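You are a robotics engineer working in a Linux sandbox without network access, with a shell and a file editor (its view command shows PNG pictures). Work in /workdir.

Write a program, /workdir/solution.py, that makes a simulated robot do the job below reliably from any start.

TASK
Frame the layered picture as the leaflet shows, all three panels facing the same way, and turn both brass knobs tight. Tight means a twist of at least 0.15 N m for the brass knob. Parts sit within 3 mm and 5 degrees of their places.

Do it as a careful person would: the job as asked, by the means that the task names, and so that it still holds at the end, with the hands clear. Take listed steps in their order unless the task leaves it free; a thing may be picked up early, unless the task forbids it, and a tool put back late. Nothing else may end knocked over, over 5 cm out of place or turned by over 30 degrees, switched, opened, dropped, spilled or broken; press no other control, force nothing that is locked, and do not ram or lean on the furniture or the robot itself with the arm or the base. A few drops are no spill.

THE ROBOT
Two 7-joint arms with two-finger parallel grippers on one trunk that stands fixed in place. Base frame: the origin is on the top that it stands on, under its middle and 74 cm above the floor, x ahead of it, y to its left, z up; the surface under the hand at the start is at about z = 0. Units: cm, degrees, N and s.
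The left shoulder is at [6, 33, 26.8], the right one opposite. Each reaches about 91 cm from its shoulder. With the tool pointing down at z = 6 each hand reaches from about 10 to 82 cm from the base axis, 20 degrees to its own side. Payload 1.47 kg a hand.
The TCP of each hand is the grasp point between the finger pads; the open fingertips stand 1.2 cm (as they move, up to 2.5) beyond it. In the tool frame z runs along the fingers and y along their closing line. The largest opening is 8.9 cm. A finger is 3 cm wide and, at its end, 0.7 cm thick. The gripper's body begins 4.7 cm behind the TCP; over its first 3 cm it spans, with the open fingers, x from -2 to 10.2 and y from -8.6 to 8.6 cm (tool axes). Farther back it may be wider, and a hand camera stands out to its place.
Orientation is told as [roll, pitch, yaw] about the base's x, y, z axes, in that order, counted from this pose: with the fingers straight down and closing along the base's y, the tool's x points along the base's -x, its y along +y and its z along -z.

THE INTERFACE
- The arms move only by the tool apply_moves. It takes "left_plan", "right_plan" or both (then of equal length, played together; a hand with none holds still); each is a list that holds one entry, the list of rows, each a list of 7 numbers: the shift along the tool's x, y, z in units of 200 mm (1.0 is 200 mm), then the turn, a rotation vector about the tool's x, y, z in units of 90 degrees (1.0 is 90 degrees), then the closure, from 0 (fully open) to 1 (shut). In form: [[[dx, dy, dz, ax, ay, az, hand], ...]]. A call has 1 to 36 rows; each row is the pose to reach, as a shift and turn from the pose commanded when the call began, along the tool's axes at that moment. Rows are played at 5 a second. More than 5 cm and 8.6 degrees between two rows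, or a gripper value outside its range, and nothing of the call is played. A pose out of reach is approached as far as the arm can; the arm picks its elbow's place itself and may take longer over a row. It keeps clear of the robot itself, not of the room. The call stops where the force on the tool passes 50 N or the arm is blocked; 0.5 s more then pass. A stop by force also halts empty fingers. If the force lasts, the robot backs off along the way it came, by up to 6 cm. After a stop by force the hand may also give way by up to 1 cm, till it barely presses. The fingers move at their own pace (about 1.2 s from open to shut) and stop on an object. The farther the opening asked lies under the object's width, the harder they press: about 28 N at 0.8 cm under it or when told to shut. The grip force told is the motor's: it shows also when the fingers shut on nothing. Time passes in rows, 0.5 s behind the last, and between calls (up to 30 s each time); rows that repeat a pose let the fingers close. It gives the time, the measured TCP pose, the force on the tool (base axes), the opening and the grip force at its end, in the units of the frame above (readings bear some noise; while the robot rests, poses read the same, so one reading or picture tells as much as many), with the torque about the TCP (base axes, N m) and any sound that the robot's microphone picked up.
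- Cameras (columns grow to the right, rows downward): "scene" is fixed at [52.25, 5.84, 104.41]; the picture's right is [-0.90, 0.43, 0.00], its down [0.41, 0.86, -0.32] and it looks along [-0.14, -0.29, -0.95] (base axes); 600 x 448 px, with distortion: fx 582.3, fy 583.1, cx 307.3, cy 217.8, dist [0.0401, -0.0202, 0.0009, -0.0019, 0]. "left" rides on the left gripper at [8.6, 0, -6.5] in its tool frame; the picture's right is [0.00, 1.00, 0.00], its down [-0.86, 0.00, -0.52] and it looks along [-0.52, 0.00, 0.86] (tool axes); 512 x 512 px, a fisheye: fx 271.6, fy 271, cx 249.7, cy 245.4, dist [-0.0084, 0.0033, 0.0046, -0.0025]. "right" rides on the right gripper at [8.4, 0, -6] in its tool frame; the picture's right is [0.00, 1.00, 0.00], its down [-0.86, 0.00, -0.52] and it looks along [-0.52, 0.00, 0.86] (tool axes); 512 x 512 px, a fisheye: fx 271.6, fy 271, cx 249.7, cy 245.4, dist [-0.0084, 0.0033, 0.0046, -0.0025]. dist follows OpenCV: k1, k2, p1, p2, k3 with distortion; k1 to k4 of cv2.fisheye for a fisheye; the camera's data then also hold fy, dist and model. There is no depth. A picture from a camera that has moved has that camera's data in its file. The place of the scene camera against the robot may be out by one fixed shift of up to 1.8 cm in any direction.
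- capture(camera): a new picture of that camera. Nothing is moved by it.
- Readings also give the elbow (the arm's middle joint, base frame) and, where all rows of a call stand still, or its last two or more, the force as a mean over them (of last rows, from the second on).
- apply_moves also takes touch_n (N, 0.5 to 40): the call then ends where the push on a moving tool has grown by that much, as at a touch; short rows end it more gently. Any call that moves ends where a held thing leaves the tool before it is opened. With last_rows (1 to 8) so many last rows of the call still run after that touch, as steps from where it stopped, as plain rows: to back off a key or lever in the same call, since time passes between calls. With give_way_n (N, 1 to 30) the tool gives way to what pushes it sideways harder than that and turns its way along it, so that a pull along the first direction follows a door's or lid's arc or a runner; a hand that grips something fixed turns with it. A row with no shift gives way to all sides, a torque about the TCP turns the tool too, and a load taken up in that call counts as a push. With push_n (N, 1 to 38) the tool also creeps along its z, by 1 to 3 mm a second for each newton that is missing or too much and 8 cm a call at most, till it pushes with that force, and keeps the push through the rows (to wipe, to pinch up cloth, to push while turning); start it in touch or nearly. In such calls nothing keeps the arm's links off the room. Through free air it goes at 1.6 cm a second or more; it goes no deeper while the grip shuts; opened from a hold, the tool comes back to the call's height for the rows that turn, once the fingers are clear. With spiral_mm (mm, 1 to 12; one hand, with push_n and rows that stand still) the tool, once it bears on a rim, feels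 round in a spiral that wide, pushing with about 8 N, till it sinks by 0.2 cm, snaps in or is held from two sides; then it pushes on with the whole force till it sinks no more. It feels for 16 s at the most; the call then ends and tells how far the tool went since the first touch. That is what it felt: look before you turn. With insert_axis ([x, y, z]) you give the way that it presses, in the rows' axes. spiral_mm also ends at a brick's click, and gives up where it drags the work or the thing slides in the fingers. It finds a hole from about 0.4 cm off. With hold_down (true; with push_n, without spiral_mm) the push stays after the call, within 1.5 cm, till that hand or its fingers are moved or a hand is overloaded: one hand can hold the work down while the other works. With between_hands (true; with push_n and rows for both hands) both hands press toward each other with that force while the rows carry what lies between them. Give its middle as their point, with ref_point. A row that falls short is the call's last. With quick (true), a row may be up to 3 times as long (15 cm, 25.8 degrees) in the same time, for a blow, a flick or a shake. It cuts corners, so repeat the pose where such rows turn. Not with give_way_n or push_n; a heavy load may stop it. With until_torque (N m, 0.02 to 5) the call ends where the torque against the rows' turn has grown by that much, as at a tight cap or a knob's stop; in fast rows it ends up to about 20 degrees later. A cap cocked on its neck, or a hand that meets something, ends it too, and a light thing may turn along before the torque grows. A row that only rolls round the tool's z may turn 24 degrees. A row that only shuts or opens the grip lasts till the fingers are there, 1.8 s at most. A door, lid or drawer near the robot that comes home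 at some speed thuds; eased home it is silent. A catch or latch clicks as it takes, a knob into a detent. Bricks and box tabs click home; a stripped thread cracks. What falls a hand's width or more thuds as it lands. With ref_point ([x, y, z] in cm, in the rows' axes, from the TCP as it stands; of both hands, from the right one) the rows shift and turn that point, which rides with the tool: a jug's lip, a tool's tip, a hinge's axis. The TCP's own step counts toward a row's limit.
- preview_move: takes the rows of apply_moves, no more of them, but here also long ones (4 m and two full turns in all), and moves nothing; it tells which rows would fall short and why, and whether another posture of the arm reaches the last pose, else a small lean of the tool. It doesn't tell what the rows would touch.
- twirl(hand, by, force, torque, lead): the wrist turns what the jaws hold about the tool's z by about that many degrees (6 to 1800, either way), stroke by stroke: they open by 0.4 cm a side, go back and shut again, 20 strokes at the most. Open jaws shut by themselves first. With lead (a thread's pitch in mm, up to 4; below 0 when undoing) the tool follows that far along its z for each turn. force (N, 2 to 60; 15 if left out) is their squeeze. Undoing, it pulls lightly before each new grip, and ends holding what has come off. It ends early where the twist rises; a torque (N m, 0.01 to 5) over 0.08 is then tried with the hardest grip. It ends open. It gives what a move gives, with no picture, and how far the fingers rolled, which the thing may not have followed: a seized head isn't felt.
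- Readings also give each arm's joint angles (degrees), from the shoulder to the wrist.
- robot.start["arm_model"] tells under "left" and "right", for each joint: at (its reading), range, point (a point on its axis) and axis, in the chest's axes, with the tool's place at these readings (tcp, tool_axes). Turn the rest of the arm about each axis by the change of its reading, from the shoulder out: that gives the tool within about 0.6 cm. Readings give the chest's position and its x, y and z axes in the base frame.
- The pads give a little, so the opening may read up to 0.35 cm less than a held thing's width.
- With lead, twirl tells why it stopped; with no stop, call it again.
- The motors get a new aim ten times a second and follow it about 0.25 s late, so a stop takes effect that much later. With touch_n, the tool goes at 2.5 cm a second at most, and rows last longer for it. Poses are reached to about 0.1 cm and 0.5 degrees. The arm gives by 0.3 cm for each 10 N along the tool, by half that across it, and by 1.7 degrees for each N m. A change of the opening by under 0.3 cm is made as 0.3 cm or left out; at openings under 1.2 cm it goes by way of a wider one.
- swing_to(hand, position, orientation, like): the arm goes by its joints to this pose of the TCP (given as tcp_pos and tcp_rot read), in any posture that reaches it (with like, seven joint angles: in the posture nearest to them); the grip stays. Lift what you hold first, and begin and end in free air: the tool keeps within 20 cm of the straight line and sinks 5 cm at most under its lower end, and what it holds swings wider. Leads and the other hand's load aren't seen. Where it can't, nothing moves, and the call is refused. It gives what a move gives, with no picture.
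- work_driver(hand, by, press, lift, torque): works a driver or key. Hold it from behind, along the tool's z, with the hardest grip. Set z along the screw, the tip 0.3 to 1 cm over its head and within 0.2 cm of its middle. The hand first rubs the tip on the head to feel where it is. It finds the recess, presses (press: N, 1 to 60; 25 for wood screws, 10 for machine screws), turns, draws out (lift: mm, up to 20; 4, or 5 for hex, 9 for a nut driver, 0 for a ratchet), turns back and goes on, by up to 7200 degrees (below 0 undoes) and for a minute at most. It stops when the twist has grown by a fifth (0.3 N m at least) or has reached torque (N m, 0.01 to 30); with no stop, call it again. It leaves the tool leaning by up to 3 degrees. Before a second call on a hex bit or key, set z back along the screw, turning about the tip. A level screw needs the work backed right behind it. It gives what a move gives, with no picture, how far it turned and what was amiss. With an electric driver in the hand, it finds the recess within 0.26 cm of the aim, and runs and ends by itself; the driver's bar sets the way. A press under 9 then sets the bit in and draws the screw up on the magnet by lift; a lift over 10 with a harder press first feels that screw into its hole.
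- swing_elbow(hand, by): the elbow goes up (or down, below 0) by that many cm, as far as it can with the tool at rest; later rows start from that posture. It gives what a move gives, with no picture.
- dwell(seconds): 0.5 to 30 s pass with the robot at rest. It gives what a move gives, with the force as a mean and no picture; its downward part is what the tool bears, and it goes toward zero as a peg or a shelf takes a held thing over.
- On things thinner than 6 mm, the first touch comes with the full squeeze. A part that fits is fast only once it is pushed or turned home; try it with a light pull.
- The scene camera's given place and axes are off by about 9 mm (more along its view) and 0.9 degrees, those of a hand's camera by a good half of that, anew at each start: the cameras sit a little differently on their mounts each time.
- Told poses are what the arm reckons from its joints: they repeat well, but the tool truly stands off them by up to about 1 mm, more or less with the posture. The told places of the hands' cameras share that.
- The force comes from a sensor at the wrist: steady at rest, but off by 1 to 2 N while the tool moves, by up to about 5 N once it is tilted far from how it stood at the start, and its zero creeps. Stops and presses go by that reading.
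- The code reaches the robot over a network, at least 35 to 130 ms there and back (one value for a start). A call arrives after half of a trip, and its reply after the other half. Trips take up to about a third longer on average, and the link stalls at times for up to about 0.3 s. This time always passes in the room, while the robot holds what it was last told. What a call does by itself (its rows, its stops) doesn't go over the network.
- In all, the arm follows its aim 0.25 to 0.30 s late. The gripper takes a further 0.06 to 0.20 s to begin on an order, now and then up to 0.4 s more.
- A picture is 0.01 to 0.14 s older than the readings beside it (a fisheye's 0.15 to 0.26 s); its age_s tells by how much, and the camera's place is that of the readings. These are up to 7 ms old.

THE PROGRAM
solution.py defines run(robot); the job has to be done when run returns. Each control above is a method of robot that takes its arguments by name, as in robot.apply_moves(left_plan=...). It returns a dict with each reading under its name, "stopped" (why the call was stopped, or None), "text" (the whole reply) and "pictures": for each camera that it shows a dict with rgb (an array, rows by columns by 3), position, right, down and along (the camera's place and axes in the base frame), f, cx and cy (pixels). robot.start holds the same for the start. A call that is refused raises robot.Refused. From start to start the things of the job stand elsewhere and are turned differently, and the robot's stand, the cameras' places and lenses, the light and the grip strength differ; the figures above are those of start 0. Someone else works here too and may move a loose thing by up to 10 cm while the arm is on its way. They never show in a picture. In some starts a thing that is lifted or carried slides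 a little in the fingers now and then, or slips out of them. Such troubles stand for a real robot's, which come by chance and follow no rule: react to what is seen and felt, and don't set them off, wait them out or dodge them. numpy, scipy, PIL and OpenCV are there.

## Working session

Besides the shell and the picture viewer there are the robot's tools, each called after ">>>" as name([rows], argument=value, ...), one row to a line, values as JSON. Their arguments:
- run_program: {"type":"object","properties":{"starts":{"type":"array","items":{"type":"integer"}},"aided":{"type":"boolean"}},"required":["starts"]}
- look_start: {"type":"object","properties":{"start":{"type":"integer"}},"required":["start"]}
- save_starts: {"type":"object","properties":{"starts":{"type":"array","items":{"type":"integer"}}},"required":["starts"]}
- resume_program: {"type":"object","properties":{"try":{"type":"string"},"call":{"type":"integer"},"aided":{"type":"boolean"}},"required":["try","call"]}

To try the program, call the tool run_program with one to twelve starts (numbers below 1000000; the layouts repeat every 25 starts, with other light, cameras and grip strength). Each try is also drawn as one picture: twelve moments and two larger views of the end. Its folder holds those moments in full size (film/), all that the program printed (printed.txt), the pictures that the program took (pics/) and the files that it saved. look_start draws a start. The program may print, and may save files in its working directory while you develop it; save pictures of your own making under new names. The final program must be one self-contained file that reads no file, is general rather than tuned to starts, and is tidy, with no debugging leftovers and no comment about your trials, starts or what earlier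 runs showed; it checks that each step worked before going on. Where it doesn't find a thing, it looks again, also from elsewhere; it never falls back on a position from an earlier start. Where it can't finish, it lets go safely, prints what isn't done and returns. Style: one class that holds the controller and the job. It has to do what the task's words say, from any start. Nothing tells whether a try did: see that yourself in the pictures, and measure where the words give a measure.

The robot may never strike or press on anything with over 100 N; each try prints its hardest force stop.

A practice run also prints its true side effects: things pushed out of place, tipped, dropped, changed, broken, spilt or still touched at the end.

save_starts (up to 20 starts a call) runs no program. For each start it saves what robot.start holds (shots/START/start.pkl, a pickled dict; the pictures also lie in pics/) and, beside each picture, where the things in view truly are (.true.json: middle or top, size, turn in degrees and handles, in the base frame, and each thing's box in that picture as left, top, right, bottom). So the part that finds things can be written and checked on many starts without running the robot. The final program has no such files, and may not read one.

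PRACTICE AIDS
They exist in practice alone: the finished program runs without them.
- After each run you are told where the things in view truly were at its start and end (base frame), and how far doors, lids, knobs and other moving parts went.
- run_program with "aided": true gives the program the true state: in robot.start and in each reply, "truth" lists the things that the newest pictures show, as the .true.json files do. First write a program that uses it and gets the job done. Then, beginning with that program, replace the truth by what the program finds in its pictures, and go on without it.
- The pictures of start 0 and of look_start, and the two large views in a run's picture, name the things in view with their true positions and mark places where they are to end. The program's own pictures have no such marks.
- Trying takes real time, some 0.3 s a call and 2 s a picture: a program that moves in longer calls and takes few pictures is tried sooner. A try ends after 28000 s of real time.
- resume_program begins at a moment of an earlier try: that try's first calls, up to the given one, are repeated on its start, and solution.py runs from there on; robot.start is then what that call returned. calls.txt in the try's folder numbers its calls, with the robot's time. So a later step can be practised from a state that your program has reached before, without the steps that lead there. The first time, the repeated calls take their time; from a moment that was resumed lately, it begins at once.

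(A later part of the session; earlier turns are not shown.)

```bash
cd /workdir && cat src/5_skills.py
```

```text
    # ------------------------------------------------------------ handling a part

    def examine(self, thing):
        """Looks at a thing from close by and fits its pose. False if it isn't there."""
        points, before = corners(solid_of(thing)).reshape(-1, 3), [other.pose for other in self.things]
        points = points[points[:, 2] >= np.median(points[:, 2])]
        looks = self.look_round(points, 15 if thing.kind == 'knob' else 19, [thing])
        views = [next(looks)]
        while True:
            views.append(next(looks))
            if thing.base:
                self.fit(thing.base, views, slack=FLAT)
            if in_rack(thing):
                fit = [self.fit_in_rack(panel, views) for panel in self.family(thing.base)[1:] + [thing]][-1]
            elif thing.base:
                fit = self.best_fit(thing, self.lookalikes(thing), views, (5, 3, 2, 1.5))
            else:
                slack = FLAT if thing.kind in ('plinth', 'rack') else LOOSE
                fit = self.best_fit(thing, self.lookalikes(thing), views, (10, 7, 5, 3, 2, 1.5), slack)
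            sure = (self.face(thing, views) > 1 if thing.kind in PANELS else
                    thing.pose[2, 2] > 0.985 if thing.kind == 'knob' else thing.kind != 'post' or fit.lead > 4)
            if fit.match < 0.3 or sure and fit.match > 0.5 or len(views) == 4:
                break
        if fit.match < 0.38:
            for other, pose in zip(self.things, before):
                other.pose = pose
            return False
        if thing.kind == 'knob' and sure:
            self.best_fit(thing, [shift(*thing.pose[:3, 3])], views, (3, 2, 1.5), (1, 1, 1, 0.01, 0.01, 0.01))
        return True

    def fit_in_rack(self, panel, views):
        """Fits a panel that stands in a slot, where it can only lean a little."""
        self.face(panel, views)
        return self.best_fit(panel, slot_of(panel) @ turn('x', np.array([0, -3, 3])), views, (4, 3, 2, 1.5), SLOTTED)

    @staticmethod
    def lookalikes(thing):
        """The poses that a distant view may have taken for each other."""
        if thing.kind == 'post':
            return [thing.pose, thing.pose @ flat_pose(0.4, 0, 0, 180)]
        if thing.kind == 'knob':
            axes = [Z, -Z] + [pose[:3, 0] for pose in SPINS[::2]]
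            return [thing.pose] + [pose_along(thing.pose[:3, 3], axis, X) for axis in axes]
        return [thing.pose]

    def face(self, panel, views):
        """Turns the panel's pose round if its paint is seen on the other side. Gives how sure that is."""
        xs = np.linspace(-8, 8, 17)
        points, vote = place(panel.pose, np.column_stack([xs, 0 * xs, panel_top(panel.kind, xs) - 1.6])), 0.0
        for view in views:
            camera = self.camera(view)
            pixels, sight = project(view.lens, camera, points), camera[:3, 3] - points
            screens = np.vstack([view.robot] + [solid_of(thing) for thing in self.others([panel])])
            seen = (sample(view.inside, pixels) > 0) & ~hidden(points, camera[:3, 3], grown(screens, 0.2))
            facing = -unit(sight) @ panel.pose[:3, 1]
            weight = seen * np.sign(facing) * ramp(np.abs(facing), 0.15, 0.5) * 20 / np.linalg.norm(sight, axis=1)
            vote += weight @ (sample(self.material(view, [panel.kind]), pixels) / 255 - 0.3)
        if vote < -0.5:
            panel.pose = panel.pose @ turn('z', 180)
        return abs(vote)

    def reach_for(self, thing, way):
        """Brings the open fingers round the thing. Gives the pose that it will have once they shut."""
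        hand, grasp = way.hand, way.grasp
        self.calibrate(hand)
        self.grip(hand, grasp.opening)
        self.travel(hand, way.joints)
        if not self.refresh(thing.base or thing, self.snap(hand)):
            raise RuntimeError(f'the {thing.kind} is no longer where it was')
        pose = spot_pose(way.spot, way.pose)
        entry = pose @ grasp.pose
        if in_rack(thing):
            # The hand leans to pass a taller neighbour, and rights itself before it grips.
            entry = shift(*(0.7 * (thing.pose @ grasp.pose - entry) @ (0, 0, PAD_MIDDLE, 1))[:3]) @ entry
            pose = slot_of(thing) @ turn('x', np.clip(step_between(slot_of(thing), pose)[3], -2, 2))
        near, far = way_out(entry, way.spot.depth)
        self.move(hand, far)
        self.glide(hand, near, entry, pose @ grasp.pose, pace=0.5, touch_n=5)
        if apart(self.tool(hand), pose @ grasp.pose)[0] > 0.3:
            thing.failed.append(grasp)
            self.glide(hand, far)
            raise RuntimeError(f'the fingers met something on their way to the {thing.kind}')
        return pose

    def pick(self, thing, way):
        hand, grasp = way.hand, way.grasp
        pose = self.reach_for(thing, way)
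        near, far = way_out(self.commanded(hand), way.spot.depth)
        self.grip(hand, 0)
        if abs(self.width(hand) - grasp.width + 0.03) > 0.35:
            thing.failed.append(grasp)
            self.grip(hand, min(max(self.width(hand) + 1, grasp.opening), FULL_OPENING))
            self.glide(hand, near, far)
            raise RuntimeError(f'the {thing.kind} was not grasped')
        thing.hand, thing.grasp, thing.misses = hand, grasp, 0
        thing.hold = inverse(self.tool(hand)) @ pose
        if not self.glide(hand, near, pace=0.4, touch_n=15):
            thing.failed.append(grasp)
            self.glide(hand, pose @ grasp.pose, pace=0.2, touch_n=18)
            self.let_go(thing)
            self.glide(hand, near, far)
            raise RuntimeError(f'the {thing.kind} does not come free')
        thing.base = None
        self.move(hand, far, pace=0.5, touch_n=10)

    def ways_for_held(self, thing, spots):
        """The ways to the spots for a thing as it now sits in the fingers."""
        grasp = Record(**{**vars(thing.grasp), 'pose': inverse(thing.hold)})
        return [way for spot in spots for way in self.ways(thing, spot, thing.hand, [grasp], -0.05)]

    def check_hold(self, thing, way, view):
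        """Corrects a held thing's pose in the fingers by the view, and makes sure that it hasn't slid."""
        seen = self.refresh(thing, view)
        distance, angle = apart(way.grasp.pose, inverse(thing.hold))
        strict = thing.kind in (*PANELS, 'knob') and way.spot.final and not thing.misses
        if not seen or distance > (0.22 if strict else 0.7) or angle > 4:
            raise RuntimeError(f'the {thing.kind} has slid in the fingers')

    def line_up(self, thing, way):
        """Brings the held thing over its place, by what the camera shows of both. Gives the tool's
        pose for that place."""
        self.travel(way.hand, way.joints)
        for close in (False, True):
            view = self.snap(way.hand)
            # A panel's corner is hard to tell from a stud next to it; it is seen better while it is levelled.
            if thing.kind not in PANELS or not (close or thing.misses % 2):
                self.check_hold(thing, way, view)
            if way.spot.base and not self.refresh(way.spot.base, view):
                self.locate(way.spot.base)
                raise RuntimeError(f'the {way.spot.base.kind} has been moved')
            tool = spot_pose(way.spot, way.pose) @ inverse(thing.hold)
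            self.move(way.hand, way_out(tool, way.spot.depth - way.drop)[0], pace=1.5)
        return tool

    def level_out(self, panel):
        """Presses a held panel's lower edge on a level surface, which turns it straight in the fingers
        and shows how deep it sits in them."""
        hand, plinth = panel.hand, self.plinth
        ledges = [flat_pose(0, y, PLINTH_TOP, yaw) for y in (-3.4, 3.4) for yaw in (0, 180)]
        bare = [flat_pose(x, y, 0, yaw) for x, y in self.bare_places(panel) for yaw in range(0, 360, 45)]
        way = cheapest(self.ways_for_held(panel, [new_spot(plinth, ledges, POST_HEIGHT)])
                       or self.ways_for_held(panel, [new_spot(None, [pose], 4) for pose in bare]),
                       f'there is no room to set the {panel.kind} straight')
        self.travel(hand, way.joints)
        pose = spot_pose(way.spot, way.pose)
        self.glide(hand, shift(z=3) @ pose @ way.grasp.pose, pace=0.5, touch_n=6)
        if not self.glide(hand, shift(z=-2.3) @ pose @ way.grasp.pose, pace=0.15, touch_n=13):
            panel.hold, panel.pose = inverse(self.tool(hand)) @ pose, pose
            self.refresh(panel, self.snap(hand))
        self.move(hand, way_out(self.tool(hand), way.spot.depth)[1], pace=2)

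    def put(self, thing, way):
        hand, spot = way.hand, way.spot
        tool = self.line_up(thing, way)
        if thing.kind in PANELS and spot.final:
            tool = self.thread_in(thing, tool, spot.depth - way.drop)
        elif spot.depth:
            tool = self.feel_in(thing, tool, spot)
        if thing.kind == 'knob' and spot.final:
            thing.hand, thing.base = None, spot.base
            self.glide(hand, shift(z=-0.1) @ self.commanded(hand))
            return self.tighten(thing, way)
        push = 10 if thing.kind == 'post' and spot.depth else 5
        if self.glide(hand, shift(z=0.5) @ tool, pace=0.3, touch_n=push):
            self.glide(hand, shift(z=-0.5) @ tool, pace=0.12, touch_n=push - 1)
        if spot.depth and self.tool(hand)[2, 3] > tool[2, 3] + 0.4:
            self.move(hand, *way_out(tool, spot.depth - way.drop), pace=1)
            raise RuntimeError(f'the {thing.kind} stuck on its way in')
        self.let_go(thing)
        thing.base = spot.base
        if spot.depth:
            thing.pose = shift(z=-way.drop) @ spot_pose(spot, way.pose)
        self.move(hand, *way_out(self.commanded(hand), spot.depth - way.drop))

    def thread_in(self, panel, tool, depth):
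        """Enters a panel into its grooves corner first: the lower corner goes in with room to spare
        and nudges its post outward, which makes room for the other. Gives the tool's pose for the
        panel's place."""
        hand, side = panel.hand, np.sign(place(inverse(panel.hold), HAND_CAMERA)[0])
        near, far = ((0, 0), (0, 0), (0, 1), (0, -1), (1, 1), (-1, -1))[panel.misses % 6]
        pose = tool @ panel.hold @ flat_pose(0, 0.08 * (near + far), 0, 0.5 * side * (near - far))
        corner = shift(z=depth) @ pose @ shift(side * PANEL_HALF)
        path = [corner @ shift(side * x, 0, z) @ turn('y', side * tilt) @ shift(-side * PANEL_HALF) @ inverse(panel.hold)
                for x, z, tilt in ((-0.25, 0.4, 5), (-0.25, -0.8, 5), (0.25, -0.8, 4.5), (0.25, -0.8, 0), (0, -1, 0))]
        self.move(hand, path[0], pace=1)
        if not self.glide(hand, *path[1:], pace=0.12, touch_n=2.5):
            self.move(hand, shift(z=3) @ self.tool(hand), pace=0.5)
            raise RuntimeError(f'the {panel.kind} missed its grooves')
        return pose @ inverse(panel.hold)

    def let_go(self, thing):
        hand, thing.hand = thing.hand, None
        self.grip(hand, thing.grasp.opening)

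    def feel_in(self, thing, tool, spot):
        """Lowers the held thing till it has entered its seat. Where it lands on the rim, it is
        wiggled, and then tried again a little aside. Gives the tool's pose for the place found."""
        height, stride, wiggle, entered = {'post': (-TENON, 0.12, 2.5, 0.4), 'knob': (KNOB_BASE, 0.3, 0, 0.14)
                                           }.get(thing.kind, (0, 0.15, 0.5, 0.45))
        hand, foot = thing.hand, thing.hold @ shift(z=height)
        for hop in sorted(itertools.product(range(-2, 3), repeat=2), key=np.linalg.norm)[:13]:
            rim = shift(*(spot.base.pose[:2, :2] @ hop * stride), spot.depth) @ tool
            self.hover(hand, shift(z=0.3) @ rim, foot[:3, 3])
            self.glide(hand, shift(z=-1.1) @ self.commanded(hand), pace=0.12, touch_n=4 if wiggle else 3)
            if wiggle and self.tool(hand)[2, 3] > rim[2, 3] - entered:
                self.play(hand, [shift(z=-0.03 * k) @ self.commanded(hand) @ foot @ turn('z', wiggle * np.sin(k * np.pi / 3))
                                 @ inverse(foot) for k in range(1, 25)], touch_n=7)
            if self.tool(hand)[2, 3] < rim[2, 3] - entered:
                return shift(*((self.commanded(hand) - tool) @ foot)[:2, 3]) @ tool
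            self.glide(hand, shift(z=0.5) @ self.commanded(hand))
        self.move(hand, shift(z=4) @ rim)
        raise RuntimeError(f'the {thing.kind} does not go into its place')

    def tighten(self, knob, way):
        """Turns the knob, which sits on its stud between the fingers, stroke by stroke: briskly with
        a light grip while it runs freely, then slowly with a firm one, till the wrist feels it tight."""
        hand, middle, seat = way.hand, self.commanded(way.hand), self.seat(knob)
        free, slack = True, self.torque(hand)
        for _ in range(26):
            self.grip(hand, way.grasp.width - 0.4 if free else 0)
            ended = self.roll(hand, middle @ turn('z', STROKE / 2), 20 if free else 4,
                              until_torque=0.08 if free else TIGHT_NM + 0.05)
            knob.tight = not free and not ended and self.torque(hand) - slack > TIGHT_NM
            self.grip(hand, way.grasp.opening)
            free, slack = ended, self.torque(hand)
            if knob.tight:
                knob.pose = shift(*knob.pose[:2, 3], seat[2, 3])
                break
            self.roll(hand, middle @ turn('z', -STROKE / 2), 23)
            middle = shift(z=max(-THREAD * STROKE / 360, (seat @ way.grasp.pose - middle)[2, 3])) @ middle
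            self.glide(hand, middle @ turn('z', -STROKE / 2))
        self.move(hand, shift(z=6) @ self.commanded(hand))

    # ------------------------------------------------------------ the job

    def seat(self, thing):
        """The nearest of the poses in which a part is to end."""
        poses = [spot_pose(goal, pose) for goal in self.goals(thing.kind)
                 for pose, drop in zip(goal.poses, goal.drops) if not drop]
        seat = min(poses, key=lambda pose: np.dot(apart(pose, thing.pose), (10, 1)))
        return pose_along(seat[:3, 3], Z, thing.pose[:3, 0]) if thing.kind == 'knob' else seat

    def advance(self, thing):
        """Looks how things stand with a part and takes the step that comes next."""
        if thing.hand:
            return self.put(thing, self.second_way(thing))
        self.locate(thing)
        seat = self.seat(thing)
        # A part that is this near its place, and as low, is held there by its socket, grooves or studs.
        offset = np.abs(middle_of(thing) - middle_of(new_thing(thing.kind, seat)))
        if np.all(offset < (0.5, 0.5, 0.28)) and (thing.tight if thing.kind == 'knob' else apart(seat, thing.pose)[1] < 4):
            thing.pose = seat @ twist(np.clip(step_between(seat, thing.pose), -PLAY, PLAY))
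            thing.done, thing.base = True, self.plinth
        elif thing.kind == 'knob' and np.all(offset < (0.6, 0.6, 1.1)):
            ways = [way for hand in HANDS for way in self.ways(thing, self.source(thing), hand, GRASPS['knob'][:1], -0.2)]
            way = cheapest(ways, 'the knob cannot be reached')
            self.reach_for(thing, way)
            self.tighten(thing, way)
        else:
            transfer = self.plan(thing)
            self.pick(thing, transfer.pick)
            self.put(thing, transfer.put)

    def second_way(self, thing):
        """Where to take a part that is still held after a step went wrong: to its goal once more,
        or to a rest, to be grasped anew."""
        thing.misses += 1
        if thing.kind in PANELS:
            self.level_out(thing)
        hopeful = thing.grasp.exact and thing.misses <= {'knob': 0, 'post': 2, 'rail': 2}.get(thing.kind, 5)
        return cheapest(hopeful and self.ways_for_held(thing, self.goals(thing.kind))
                        or self.ways_for_held(thing, self.rests(thing)), f'there is no place for the {thing.kind}')

    def install(self, kind):
        """Brings one part of this kind to its place; after a step that went wrong it looks again."""
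        thing = None
        for _ in range(14):
            try:
                thing = thing or self.next_of(kind)
                self.advance(thing)
                if thing.done:
                    return
            except (RuntimeError, self.robot.Refused) as trouble:
                print(f'Trying again: {trouble}.')
        raise RuntimeError(f'the {kind} could not be brought to its place')

    def stand_back(self):
        """Sets down what is still held and takes the hands away from the work."""
        for hand in HANDS:
            for thing in self.held(hand):
                with contextlib.suppress(RuntimeError, self.robot.Refused):
                    self.travel(hand, cheapest(self.ways_for_held(thing, self.rests(thing)), 'no room').joints)
                with contextlib.suppress(RuntimeError, self.robot.Refused):
                    self.glide(hand, shift(z=-self.tool(hand)[2, 3]) @ self.tool(hand), pace=0.4, touch_n=4)
                thing.hand = None
                self.grip(hand, thing.grasp.opening)
                self.glide(hand, shift(z=10) @ self.tool(hand))
        for hand in HANDS if self.all_of('plinth') else ():
            with contextlib.suppress(RuntimeError, self.robot.Refused):
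                self.park(hand)

    def run(self):
        try:
            self.survey()
            for kind in self.steps_left():
                self.install(kind)
            print('The picture is framed and both knobs are tight.')
        except (RuntimeError, self.robot.Refused) as trouble:
            print(f'Stopping: {trouble}. Not in place yet: {", ".join(self.steps_left())}.')
        self.stand_back()


def run(robot):
    PictureFramer(robot).run()
```

```bash
cd /workdir && sed -n 335,430p src/1_base.py
```

```text
def edge(a, b, first, second, outline, crease, spacing=0.8, weight=1.0):
    """Samples of the edge between two faces: point, direction, the faces' normals, the contrast
    where it is an outline, the contrast where both faces are seen, and the length it stands for."""
    a, b = np.array(a, float), np.array(b, float)
    length = np.linalg.norm(b - a)
    count = max(1, round(length / spacing))
    points = a + ((np.arange(count) + 0.5) / count)[:, None] * (b - a)
    rest = np.r_[unit(b - a), first, second, outline, crease, weight * length / count]
    return np.hstack([points, np.tile(rest, (count, 1))])


def box_edges(ranges, outline, crease, spacing=0.8, skip=None, top=None):
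    """The edges of a box, but for those round the face with the normal `skip`."""
    centre, _, half = unpack(boxes(ranges)[0])
    rows = []
    for (i, j), s, t in itertools.product(((2, 0), (2, 1), (0, 1)), (1, -1), (1, -1)):
        first, second, along = s * np.eye(3)[i], t * np.eye(3)[j], np.eye(3)[3 - i - j] * half
        if skip is None or max(first @ skip, second @ skip) < 0.5:
            middle = centre + (first + second) * half
            rows.append(edge(middle - along, middle + along, first, second, outline,
                             top if top and first[2] > 0 else crease, min(spacing, along.sum() / 2)))
    return np.vstack(rows)


def hole_edges(rim, normal, contrast, spacing=0.4, weight=2.0):
    """The edges of a hole whose rim runs anticlockwise about the normal."""
    rim = np.array(rim, float)
    return np.vstack([edge(a, b, normal, np.cross(normal, unit(b - a)), contrast, contrast, spacing, weight)
                      for a, b in zip(rim, np.roll(rim, -1, 0))])


def circle(x, z, radius, count=10):
    angles = np.arange(count) * 2 * np.pi / count
    radius = radius / np.cos(np.pi / count)
    return np.column_stack([x + radius * np.cos(angles), radius * np.sin(angles), np.full(count, z)])


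def plinth_shape():
    body = (-12.5, 12.5, -4.25, 4.25, 0, PLINTH_TOP)
    rim = np.array([(0.635, 1.535, 0), (-0.635, 1.535, 0), (-0.635, -1.535, 0), (0.635, -1.535, 0)])
    sockets = [hole_edges(rim + (x, 0, PLINTH_TOP), Z, PALE) for x in (SOCKET, -SOCKET)]
    return Record(solid=boxes(body), edges=np.vstack([box_edges(body, PALE, NONE, 1, -Z, PALE)] + sockets))


def post_shape():
    tenon = (-0.6, 0.6, -1.5, 1.5, -TENON, 0)
    walls = [-2.3, -1.75, -1.05, -0.35, 0.35, 1.05, 1.75, 2.3]
    rows = [box_edges((-0.8, 1.2, -2.3, 2.3, 0, POST_HEIGHT), BLACK, NONE, skip=X),
            box_edges(tenon, ANY, NONE, skip=Z)]
    for k, y in enumerate(walls):
        side, outer = (Y if k % 2 else -Y), k in (0, 7)
        rows.append(edge((1.2, y, 0), (1.2, y, POST_HEIGHT), X, side, BLACK, NONE) if outer else
                    edge((1.2, y, 0), (1.2, y, POST_HEIGHT), X, side, NONE, ANY, 1.5, 0.4))
        for z, end in ((0, -Z), (POST_HEIGHT, Z)) if k < 7 else ():
            x = 0.6 if k % 2 else 1.2
            rows.append(edge((x, y, z), (x, walls[k + 1], z), end, X, BLACK, NONE))
    ribs = [(0.5, 1.2, walls[k], walls[k + 1], 0, POST_HEIGHT) for k in (0, 2, 4, 6)]
    return Record(edges=np.vstack(rows), solid=boxes(
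        (-0.8, 0.6, -2.3, 2.3, 0, POST_HEIGHT), tenon, (-0.2, 0.2, -0.2, 0.2, POST_HEIGHT, STUD_TOP), *ribs))


def rail_shape():
    body = (-11.3, 11.3, -2.3, 2.3, -RAIL_HEIGHT / 2, RAIL_HEIGHT / 2)
    holes = [hole_edges(circle(x, s * RAIL_HEIGHT / 2, 0.4)[::s], s * Z, PALE)
             for x in (SOCKET, -SOCKET) for s in (1, -1)]
    return Record(solid=boxes(body), edges=np.vstack([box_edges(body, BLACK, NONE, 1)] + holes))


def panel_shape(name, paint):
    """A panel stands on its origin, with the painted face toward -y."""
    xs = np.linspace(-PANEL_HALF, PANEL_HALF, 25)
    rim = [(-PANEL_HALF, 0)] + list(zip(xs, panel_top(name, xs))) + [(PANEL_HALF, 0), (-PANEL_HALF, 0)]
    rows = []
    for (x0, z0), (x1, z1) in zip(rim, rim[1:]):
        out = unit(np.array([z0 - z1, 0, x1 - x0]))
        rows += [edge((x0, -0.2, z0), (x1, -0.2, z1), -Y, out, WOOD if out[2] > 0.5 else ANY, paint),
                 edge((x0, 0.2, z0), (x1, 0.2, z1), Y, out, *((WOOD, BLACK) if out[2] > 0.5 else (BRASS, NONE)))]
    for x, end in ((PANEL_HALF, X), (-PANEL_HALF, -X)):
        for z, face in ((panel_top(name, x), Z), (0, -Z)):
            rows.append(edge((x, -0.1, z), (x, 0.1, z), face, end, BRASS, PALE, 0.07, 20))
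    stride = 24 if name == 'sky' else 3
    slices = [boxes(a, b, -0.2, 0.2, 0, panel_top(name, np.linspace(a, b, 5)).min())
              for a, b in zip(xs[::stride], xs[stride::stride])]
    ridge = np.column_stack([xs, 0 * xs, panel_top(name, xs) - 0.04])[::2] if name == 'hills' else []
    slices += [place_boxes(pose_along(a, b - a, Y), boxes(-0.2, 0.2, -1, 0, 0, np.linalg.norm(b - a)))
               for a, b in zip(ridge, ridge[1:])]
    return Record(solid=np.vstack(slices), edges=np.vstack(rows))


def leaflet_shape():
    lean, sheet = shift(0, -9.7, 0.4) @ turn('x', -30), (-21, 21, 0, 0.2, 0, 30.2)
    rows = box_edges(sheet, PALE, NONE, 3)
    rows[:, :12] = (rows[:, :12].reshape(-1, 3) @ lean[:3, :3].T).reshape(-1, 12)
    rows[:, :3] += lean[:3, 3]
    prop = boxes((-19, 19, -9, 9.7, 0, 0.5), (-17, 17, -2, 9, 0, 12), (-17, 17, 3.5, 7, 12, 22))
```

```bash
cd /workdir && cat src/2_motion.py
```

```text
class PictureFramer:
    """The robot's controller and its job. A step that doesn't work raises a RuntimeError."""

    def __init__(self, robot):
        self.robot = robot
        self.reading = robot.start
        self.aim = {}
        self.closure = dict.fromkeys(HANDS, 0.0)
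        self.parked = set()
        self.balked = {hand: [] for hand in HANDS}
        self.mount = {}
        self.calibrated = set()
        self.things = []
        self.wall = boxes()
        self.table = np.ones(GRID.shape[:2], bool)
        self.bare = ~self.table

    def all_of(self, *kinds):
        return [thing for thing in self.things if thing.kind in kinds]

    @property
    def plinth(self):
        return self.all_of('plinth')[0]

    def steps_left(self):
        return STEPS[sum(thing.done for thing in self.things):]

    def family(self, thing):
        """The thing and all that sits in it."""
        return [thing] + [other for other in self.things if other.base is thing]

    def others(self, things):
        return [other for other in self.things if not any(other is thing for thing in things)]

    def relocate(self, thing, pose):
        change = pose @ inverse(thing.pose)
        for member in self.family(thing)[1:]:
            member.pose = change @ member.pose
        thing.pose = pose

    # ------------------------------------------------------------ moving

    def tool(self, hand):
        axes = Rotation.from_euler('xyz', self.reading[hand + '_tcp_rot'], degrees=True).as_matrix()
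        return make_pose(self.reading[hand + '_tcp_pos'], axes) @ TOOL_DOWN

    def commanded(self, hand):
        """The pose that the tool was last told to take; it rests a little off it."""
        return self.aim.setdefault(hand, self.tool(hand))

    def width(self, hand):
        return self.reading[hand + '_grip_width']

    def torque(self, hand):
        """The torque on the tool about the vertical."""
        return self.reading[hand + '_wrist_torque'][2]

    def joints(self, hand):
        return np.array(self.reading[hand + '_joint angles'], float)

    def held(self, hand):
        return [thing for thing in self.things if thing.hand == hand]

    def hand_solid(self, hand):
        """The gripper and what it holds, in the tool frame."""
        return np.vstack([gripper_boxes(self.width(hand))] + [
            place_boxes(thing.hold, SHAPES[thing.kind].solid) for thing in self.held(hand)])

    def arm_solid(self, hand):
        return np.vstack([column_boxes(hand), arm_boxes(hand, self.joints(hand)),
                          place_boxes(self.tool(hand), self.hand_solid(hand))])

    def obstacles(self, hand, ignore=()):
        things = [solid_of(thing) for thing in self.others([*ignore, *self.held(hand)])]
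        return np.vstack([TRUNK, self.wall, keep_out(OTHER[hand], 14.5)] + things)

    def note(self, reply):
        """Takes in a reply's readings. True if the call ran to its end."""
        self.reading = reply
        for hand in HANDS:
            distance, angle = apart(self.commanded(hand), self.tool(hand))
            if reply['stopped'] or distance > 0.45 or angle > 2:
                del self.aim[hand]
        if 'left the tool' in (reply['stopped'] or ''):
            self.reading = {**self.robot.dwell(seconds=2), 'stopped': reply['stopped']}
        for hand in HANDS:
            for thing in self.held(hand):
                thing.pose = self.tool(hand) @ thing.hold
                if self.width(hand) < 0.6 * thing.grasp.width:
                    thing.hand, thing.pose = None, shift(z=-lowest(solid_of(thing))) @ thing.pose
                    raise RuntimeError(f'the {thing.kind} slipped out of the fingers')
        return not reply['stopped']

    def play(self, hand, path, **options):
        """Plays a row for each pose of the path. True if nothing stopped it."""
        for first in range(0, len(path), 36):
            start, poses = self.commanded(hand), path[first:first + 36]
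            rows = [(step_between(start, pose) / ROW_UNITS).tolist() + [self.closure[hand]] for pose in poses]
            self.aim[hand] = poses[-1]
            if not self.note(self.robot.apply_moves(**{hand + '_plan': [rows]}, **options)):
                return False
        return True

    def glide(self, hand, *poses, pace=3.5, **options):
        """Moves in straight lines through the poses, by `pace` cm a row. True if nothing stopped it."""
        path, last = [], self.commanded(hand)
        for pose in poses:
            step = step_between(last, pose)
            count = int(max(np.linalg.norm(step[:3]), np.linalg.norm(step[3:]) / 2.3) / pace) + 1
            path += [last @ twist(step * k / count) for k in range(1, count + 1)]
            last = pose
        return self.play(hand, path, **options)

    def move(self, hand, *poses, **options):
        """Glides through free air."""
        if not self.glide(hand, *poses, **options) or apart(self.tool(hand), poses[-1])[0] > 0.6:
            self.balked[hand].append(poses[-1])
            raise RuntimeError(f'the {hand} hand did not get through: {self.reading["stopped"] or "out of reach"}')

    def roll(self, hand, tool, pace, **options):
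        """Rolls the tool to the pose's turn, by `pace` degrees a row. True if nothing stopped it."""
        degrees = step_between(self.commanded(hand), tool)[5]
        turns = turn('z', np.linspace(0, degrees, int(abs(degrees) / pace) + 2)[1:])
        return self.play(hand, self.commanded(hand) @ turns, **options)

    def hover(self, hand, tool, point):
        """Comes down to the pose, and corrects the aim till the point (in the tool frame) is right
        over its place: the joints stick a little."""
        self.glide(hand, shift(z=0.4) @ tool, tool, pace=0.4)
        for _ in range(4):
            miss = (place(tool, point) - place(self.tool(hand), point))[:2]
            if np.abs(miss).max() < 0.035:
                break
            self.glide(hand, shift(*(0.7 * miss)) @ self.commanded(hand))

    def grip(self, hand, opening):
        closure = float(1 - opening / FULL_OPENING)
        if closure != self.closure[hand]:
            self.closure[hand] = closure
            self.play(hand, [self.commanded(hand)])

    def swing(self, hand, joints):
        """Goes to the posture by the joints; in halves if that is far from straight, or is refused."""
        postures = np.linspace(self.joints(hand), joints, 3)
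        tools = link_poses(hand, postures)[3]
        first, middle, last = tools[:, :3, 3]
        if np.linalg.norm(middle - (first + last) / 2) < 12 and middle[2] > min(first[2], last[2]) - 2:
            angles = Rotation.from_matrix((tools[2] @ TOOL_DOWN)[:3, :3]).as_euler('xyz', degrees=True)
            try:
                reply = self.robot.swing_to(hand=hand, position=last.tolist(), orientation=angles.tolist(),
                                            like=joints.tolist())
                self.aim[hand] = tools[2]
                if self.note(reply):
                    return
                raise RuntimeError(f'the {hand} arm was stopped: {self.reading["stopped"]}')
            except self.robot.Refused:
                if np.ptp(postures, axis=0).max() < 12:
                    raise
        self.swing(hand, postures[1])
        self.swing(hand, joints)

    def travel(self, hand, joints):
        """Takes the arm to the posture, clear of everything."""
        self.park(OTHER[hand])
        self.parked.discard(hand)
        self.take_route(hand, joints)

    def take_route(self, hand, joints):
        for refusals in range(5):
            route = next(itertools.islice(self.routes(hand, joints), 2 * refusals, None), None)
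            if route is None:
                break
            with contextlib.suppress(self.robot.Refused):
                for posture, straight in route:
                    tool = link_poses(hand, posture)[3]
                    if not straight:
                        self.swing(hand, posture)
                    elif not self.glide(hand, tool):
                        raise RuntimeError(f'the {hand} arm was stopped: {self.reading["stopped"]}')
                    if apart(self.tool(hand), tool)[0] > 0.6:
                        break
                else:
                    return
        self.balked[hand].append(link_poses(hand, joints)[3])
        raise RuntimeError(f'no free way was found for the {hand} arm')

    def park(self, hand):
        """Folds the arm up, away from the work."""
        if hand in self.parked:
            return
        tools = np.array([self.ready_pose(hand, 28, azimuth, 40) for azimuth in range(-120, 121, 10)])
        costs, postures = self.postures(hand, [tools], self.hand_solid(hand), self.obstacles(hand), 2.5)
        work = np.array([thing.pose[:3, 3] for thing in self.others(self.all_of('leaflet'))] + [SHOULDER[OTHER[hand]]])
        costs -= np.linalg.norm(tools[:, None, :2, 3] - work[:, :2], axis=2).min(1).clip(0, 38) / 10
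        costs += np.abs(postures - self.joints(hand))[:, 0] / 500
        if costs.min() == np.inf:
            raise RuntimeError(f'there is no room to fold the {hand} arm up')
        self.take_route(hand, postures[costs.argmin()])
        self.parked.add(hand)

    @staticmethod
    def ready_pose(hand, radius, azimuth, height, spin=0):
        """A pose with the tool pointing down, at a distance and a bearing from the shoulder."""
        return flat_pose(*SHOULDER[hand][:2], height, azimuth) @ flat_pose(radius, 0, 0, 180 + spin) @ TOOL_DOWN

    # ------------------------------------------------------------ planning

    def postures(self, hand, stages, gripper, obstacles, margin):
        """For tool poses that run through the stages, the cost (infinite if it can't be done)
        and the posture at the last stage. Poses like those that the arm has balked at cost more."""
        count = len(stages[0])
        gripper = np.broadcast_to(gripper, (count,) + gripper.shape[-2:])
        gaps = np.full(count, 4.0)
        for tools in stages + [(a + b) / 2 for a, b in zip(stages, stages[1:])]:
            free = gaps > margin
            solid = place_boxes(tools[free], gripper[free])
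            gaps[free] = np.min([gaps[free], clearance(solid, obstacles, margin + 1), lowest(solid)], 0)
        index, joints = all_postures(hand, stages[0][gaps > margin], 8)
        index, cost = np.nonzero(gaps > margin)[0][index], strain(joints)
        order = np.lexsort((cost, index))
        rank = np.arange(len(order)) - np.searchsorted(index[order], index[order])
        costs, postures = np.full(count, np.inf), np.zeros((count, 7))
        for batch in (order[rank < 2], order[(rank >= 2) & (rank % 2 == 0)]):
            batch = batch[cost[batch] + 1 < costs[index[batch]]]
            which, posture, total = index[batch], joints[batch], cost[batch]
            for tools in stages:
                posture, reached = follow(hand, posture, tools[which])
                arm = arm_boxes(hand, posture)
                room = np.min([clearance(arm, obstacles) - 1, lowest(arm) - 1,
                               self_clearance(hand, posture, gripper[which])], 0)
                total = np.maximum(total, strain(posture) + 2 * ramp(room, 2.5, 0))
                which, posture, total = (v[reached & (room > 0)] for v in (which, posture, total))
            for k in np.argsort(-total):
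                if total[k] < costs[which[k]]:
                    costs[which[k]], postures[which[k]] = total[k], posture[k]
        for pose in self.balked[hand]:
            costs += 3 * ramp(np.abs((np.array(stages) - pose) * (20, 20, 20, 1)).max((2, 3)).min(0), 12, 2)
        return costs + ramp(gaps, margin + 0.7, margin), postures

    def routes(self, hand, goal):
        """Clear routes to the posture, the shortest first: straight up, by the joints, straight down.
        A route is a list of postures, each with whether the tool goes there in a straight line."""
        start, gripper = self.joints(hand), self.hand_solid(hand)
        obstacles = np.vstack([self.obstacles(hand), grown(self.arm_solid(OTHER[hand]), 1)])

        def room(postures, leeway=1.5):
            solid = np.concatenate([arm_boxes(hand, postures), place_boxes(link_poses(hand, postures)[3], gripper)], 1)
            return solid[..., :3], np.min([clearance(solid, obstacles, 3), lowest(solid) - 3,
                                           self_clearance(hand, postures, gripper) + leeway], 0)

        ends, end_room = room(np.array([start, goal]))

        def clear(first, last, leeway=1.5):
            places, gaps = room(np.linspace(first, last, int(np.abs(last - first).max() / 3) + 3)[1:], leeway)
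            gone = np.linalg.norm(places[:, None] - ends, axis=3).max(2)
            return np.all(gaps > np.minimum(2.5, (np.minimum(end_room * 0.8, end_room - 0.1) + 0.06 * gone).min(1)))

        def lifts(posture):
            found = [posture]
            while len(found) < 7:
                higher, reached = follow(hand, found[-1][None], shift(z=5) @ link_poses(hand, found[-1])[3])
                if not reached[0] or not clear(found[-1], higher[0], 2.8):
                    break
                found.append(higher[0])
            return found

        def length(*postures):
            return np.linalg.norm(np.diff(postures, axis=0) * (1, 1, 1, 1, 0.6, 0.6, 0.4), axis=1).sum()

        def join(out, back):
            postures = out + back[::-1]
            return ([(out[0], True)] * (out[0] is not start) + [(posture, False) for posture in postures[1:]]
                    + [(goal, True)] * (back[0] is not goal))

        trees = [[[posture] for posture in lifts(end)] for end in (start, goal)]
        for out, back in sorted(itertools.product(*trees), key=lambda pair: length(start, *pair[0], *pair[1], goal)):
            if clear(out[-1], back[-1]):
                yield join(out, back)
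        # Detours grow at random from both ends till they meet.
        chance = np.random.default_rng(0)
        for side, spread in zip(itertools.cycle((1, -1)), np.linspace(8, 35, 1200)):
            own, other = trees[::side]
            root, target = (tree[chance.integers(len(tree))][-1] for tree in (own, other))
            via = root + chance.uniform(0, 0.6) * (target - root) + chance.normal(0, spread, 7)
            if joint_room(via).min() > 5 and room(via[None])[1][0] > 2.9:
                branches = sorted(own, key=lambda branch: length(*branch) / 2 + length(branch[-1], via))[:3]
                branch = next((branch for branch in branches if clear(branch[-1], via)), None)
                if branch:
                    own.append(branch + [via])
                    facing = min(other, key=lambda branch: length(branch[-1], via))
                    if clear(via, facing[-1]):
                        yield join(*(own[-1], facing)[::side])

    def ways(self, thing, spot, hand, grasps, margin=0.12):
        """For each grasp that can do it, the best way to take the thing from the spot or set it there."""
        if not grasps or np.linalg.norm(spot_pose(spot, spot.poses[0])[:3, 3] - SHOULDER[hand]) > 100:
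            return []
        tools = np.array([spot_pose(spot, pose) @ grasp.pose for pose in spot.poses for grasp in grasps])
        gripper = np.array([grasp.solid for grasp in grasps] * len(spot.poses))
        rolls = np.array([-2, -1, 0, 1, 2, 1, 0]) * STROKE / 4 if thing.kind == 'knob' and spot.depth else [0]
        stages = [tools @ turn('z', roll) for roll in rolls] + [*way_out(tools, spot.depth)]
        costs, postures = self.postures(hand, stages, gripper, self.obstacles(hand, [thing]), margin)
        middles = np.repeat([middle_of(new_thing(thing.kind, spot_pose(spot, pose))) for pose in spot.poses], len(grasps), 0)
        costs += 0.15 * np.abs(np.cross(middles - (tools @ (0, 0, PAD_MIDDLE, 1))[:, :3], tools[:, :3, 1])[:, 2])
        costs = costs.reshape(len(spot.poses), -1) + spot.costs[:, None]
        return [Record(cost=costs[k, g] + grasp.cost / 2, hand=hand, grasp=grasp, spot=spot, pose=spot.poses[k],
                       drop=spot.drops[k], joints=postures[k * len(grasps) + g])
                for g, (grasp, k) in enumerate(zip(grasps, costs.argmin(0))) if costs[k, g] < np.inf]

    def transfers(self, thing, source, targets, grasps):
        """For each target that can be reached, the cheapest pair of ways that takes the thing there."""
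        found = {}
        for hand in HANDS:
            effort = 0.7 * (hand in self.parked) + 1.0 * (hand not in self.calibrated)
            picks = sorted(self.ways(thing, source, hand, grasps), key=lambda way: way.cost)[:200]
            picks = {id(way.grasp): way for way in picks}
            for k, target in enumerate(targets):
                for put in self.ways(thing, target, hand, [way.grasp for way in picks.values()]):
                    pick = picks[id(put.grasp)]
                    doubt = sum(2 * ramp(np.dot(apart(grasp.pose, put.grasp.pose), (10, 1)), 30, 0)
                                for grasp in thing.failed)
                    transfer = Record(cost=effort + pick.cost + put.cost + doubt, pick=pick, put=put)
                    if k not in found or transfer.cost < found[k].cost:
                        found[k] = transfer
        return sorted(found.values(), key=lambda transfer: transfer.cost)

    def plan(self, thing):
        """The transfer that takes the thing to its goal, or else to a rest from which it can go on."""
        grasps, source, goals = GRASPS[thing.kind], self.source(thing), self.goals(thing.kind)
        exact = [grasp for grasp in grasps if grasp.exact]
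        options = self.transfers(thing, source, goals, exact)[:1]
        if not options or options[0].cost > 6:
            for transfer in self.transfers(thing, source, self.rests(thing), grasps)[:8]:
                onward = self.transfers(thing, transfer.put.spot, goals, exact)
                transfer.cost += 2.5 + (onward[0].cost if onward else 20)
                options.append(transfer)
        return cheapest(options, f'no way was found to take hold of the {thing.kind}')
```

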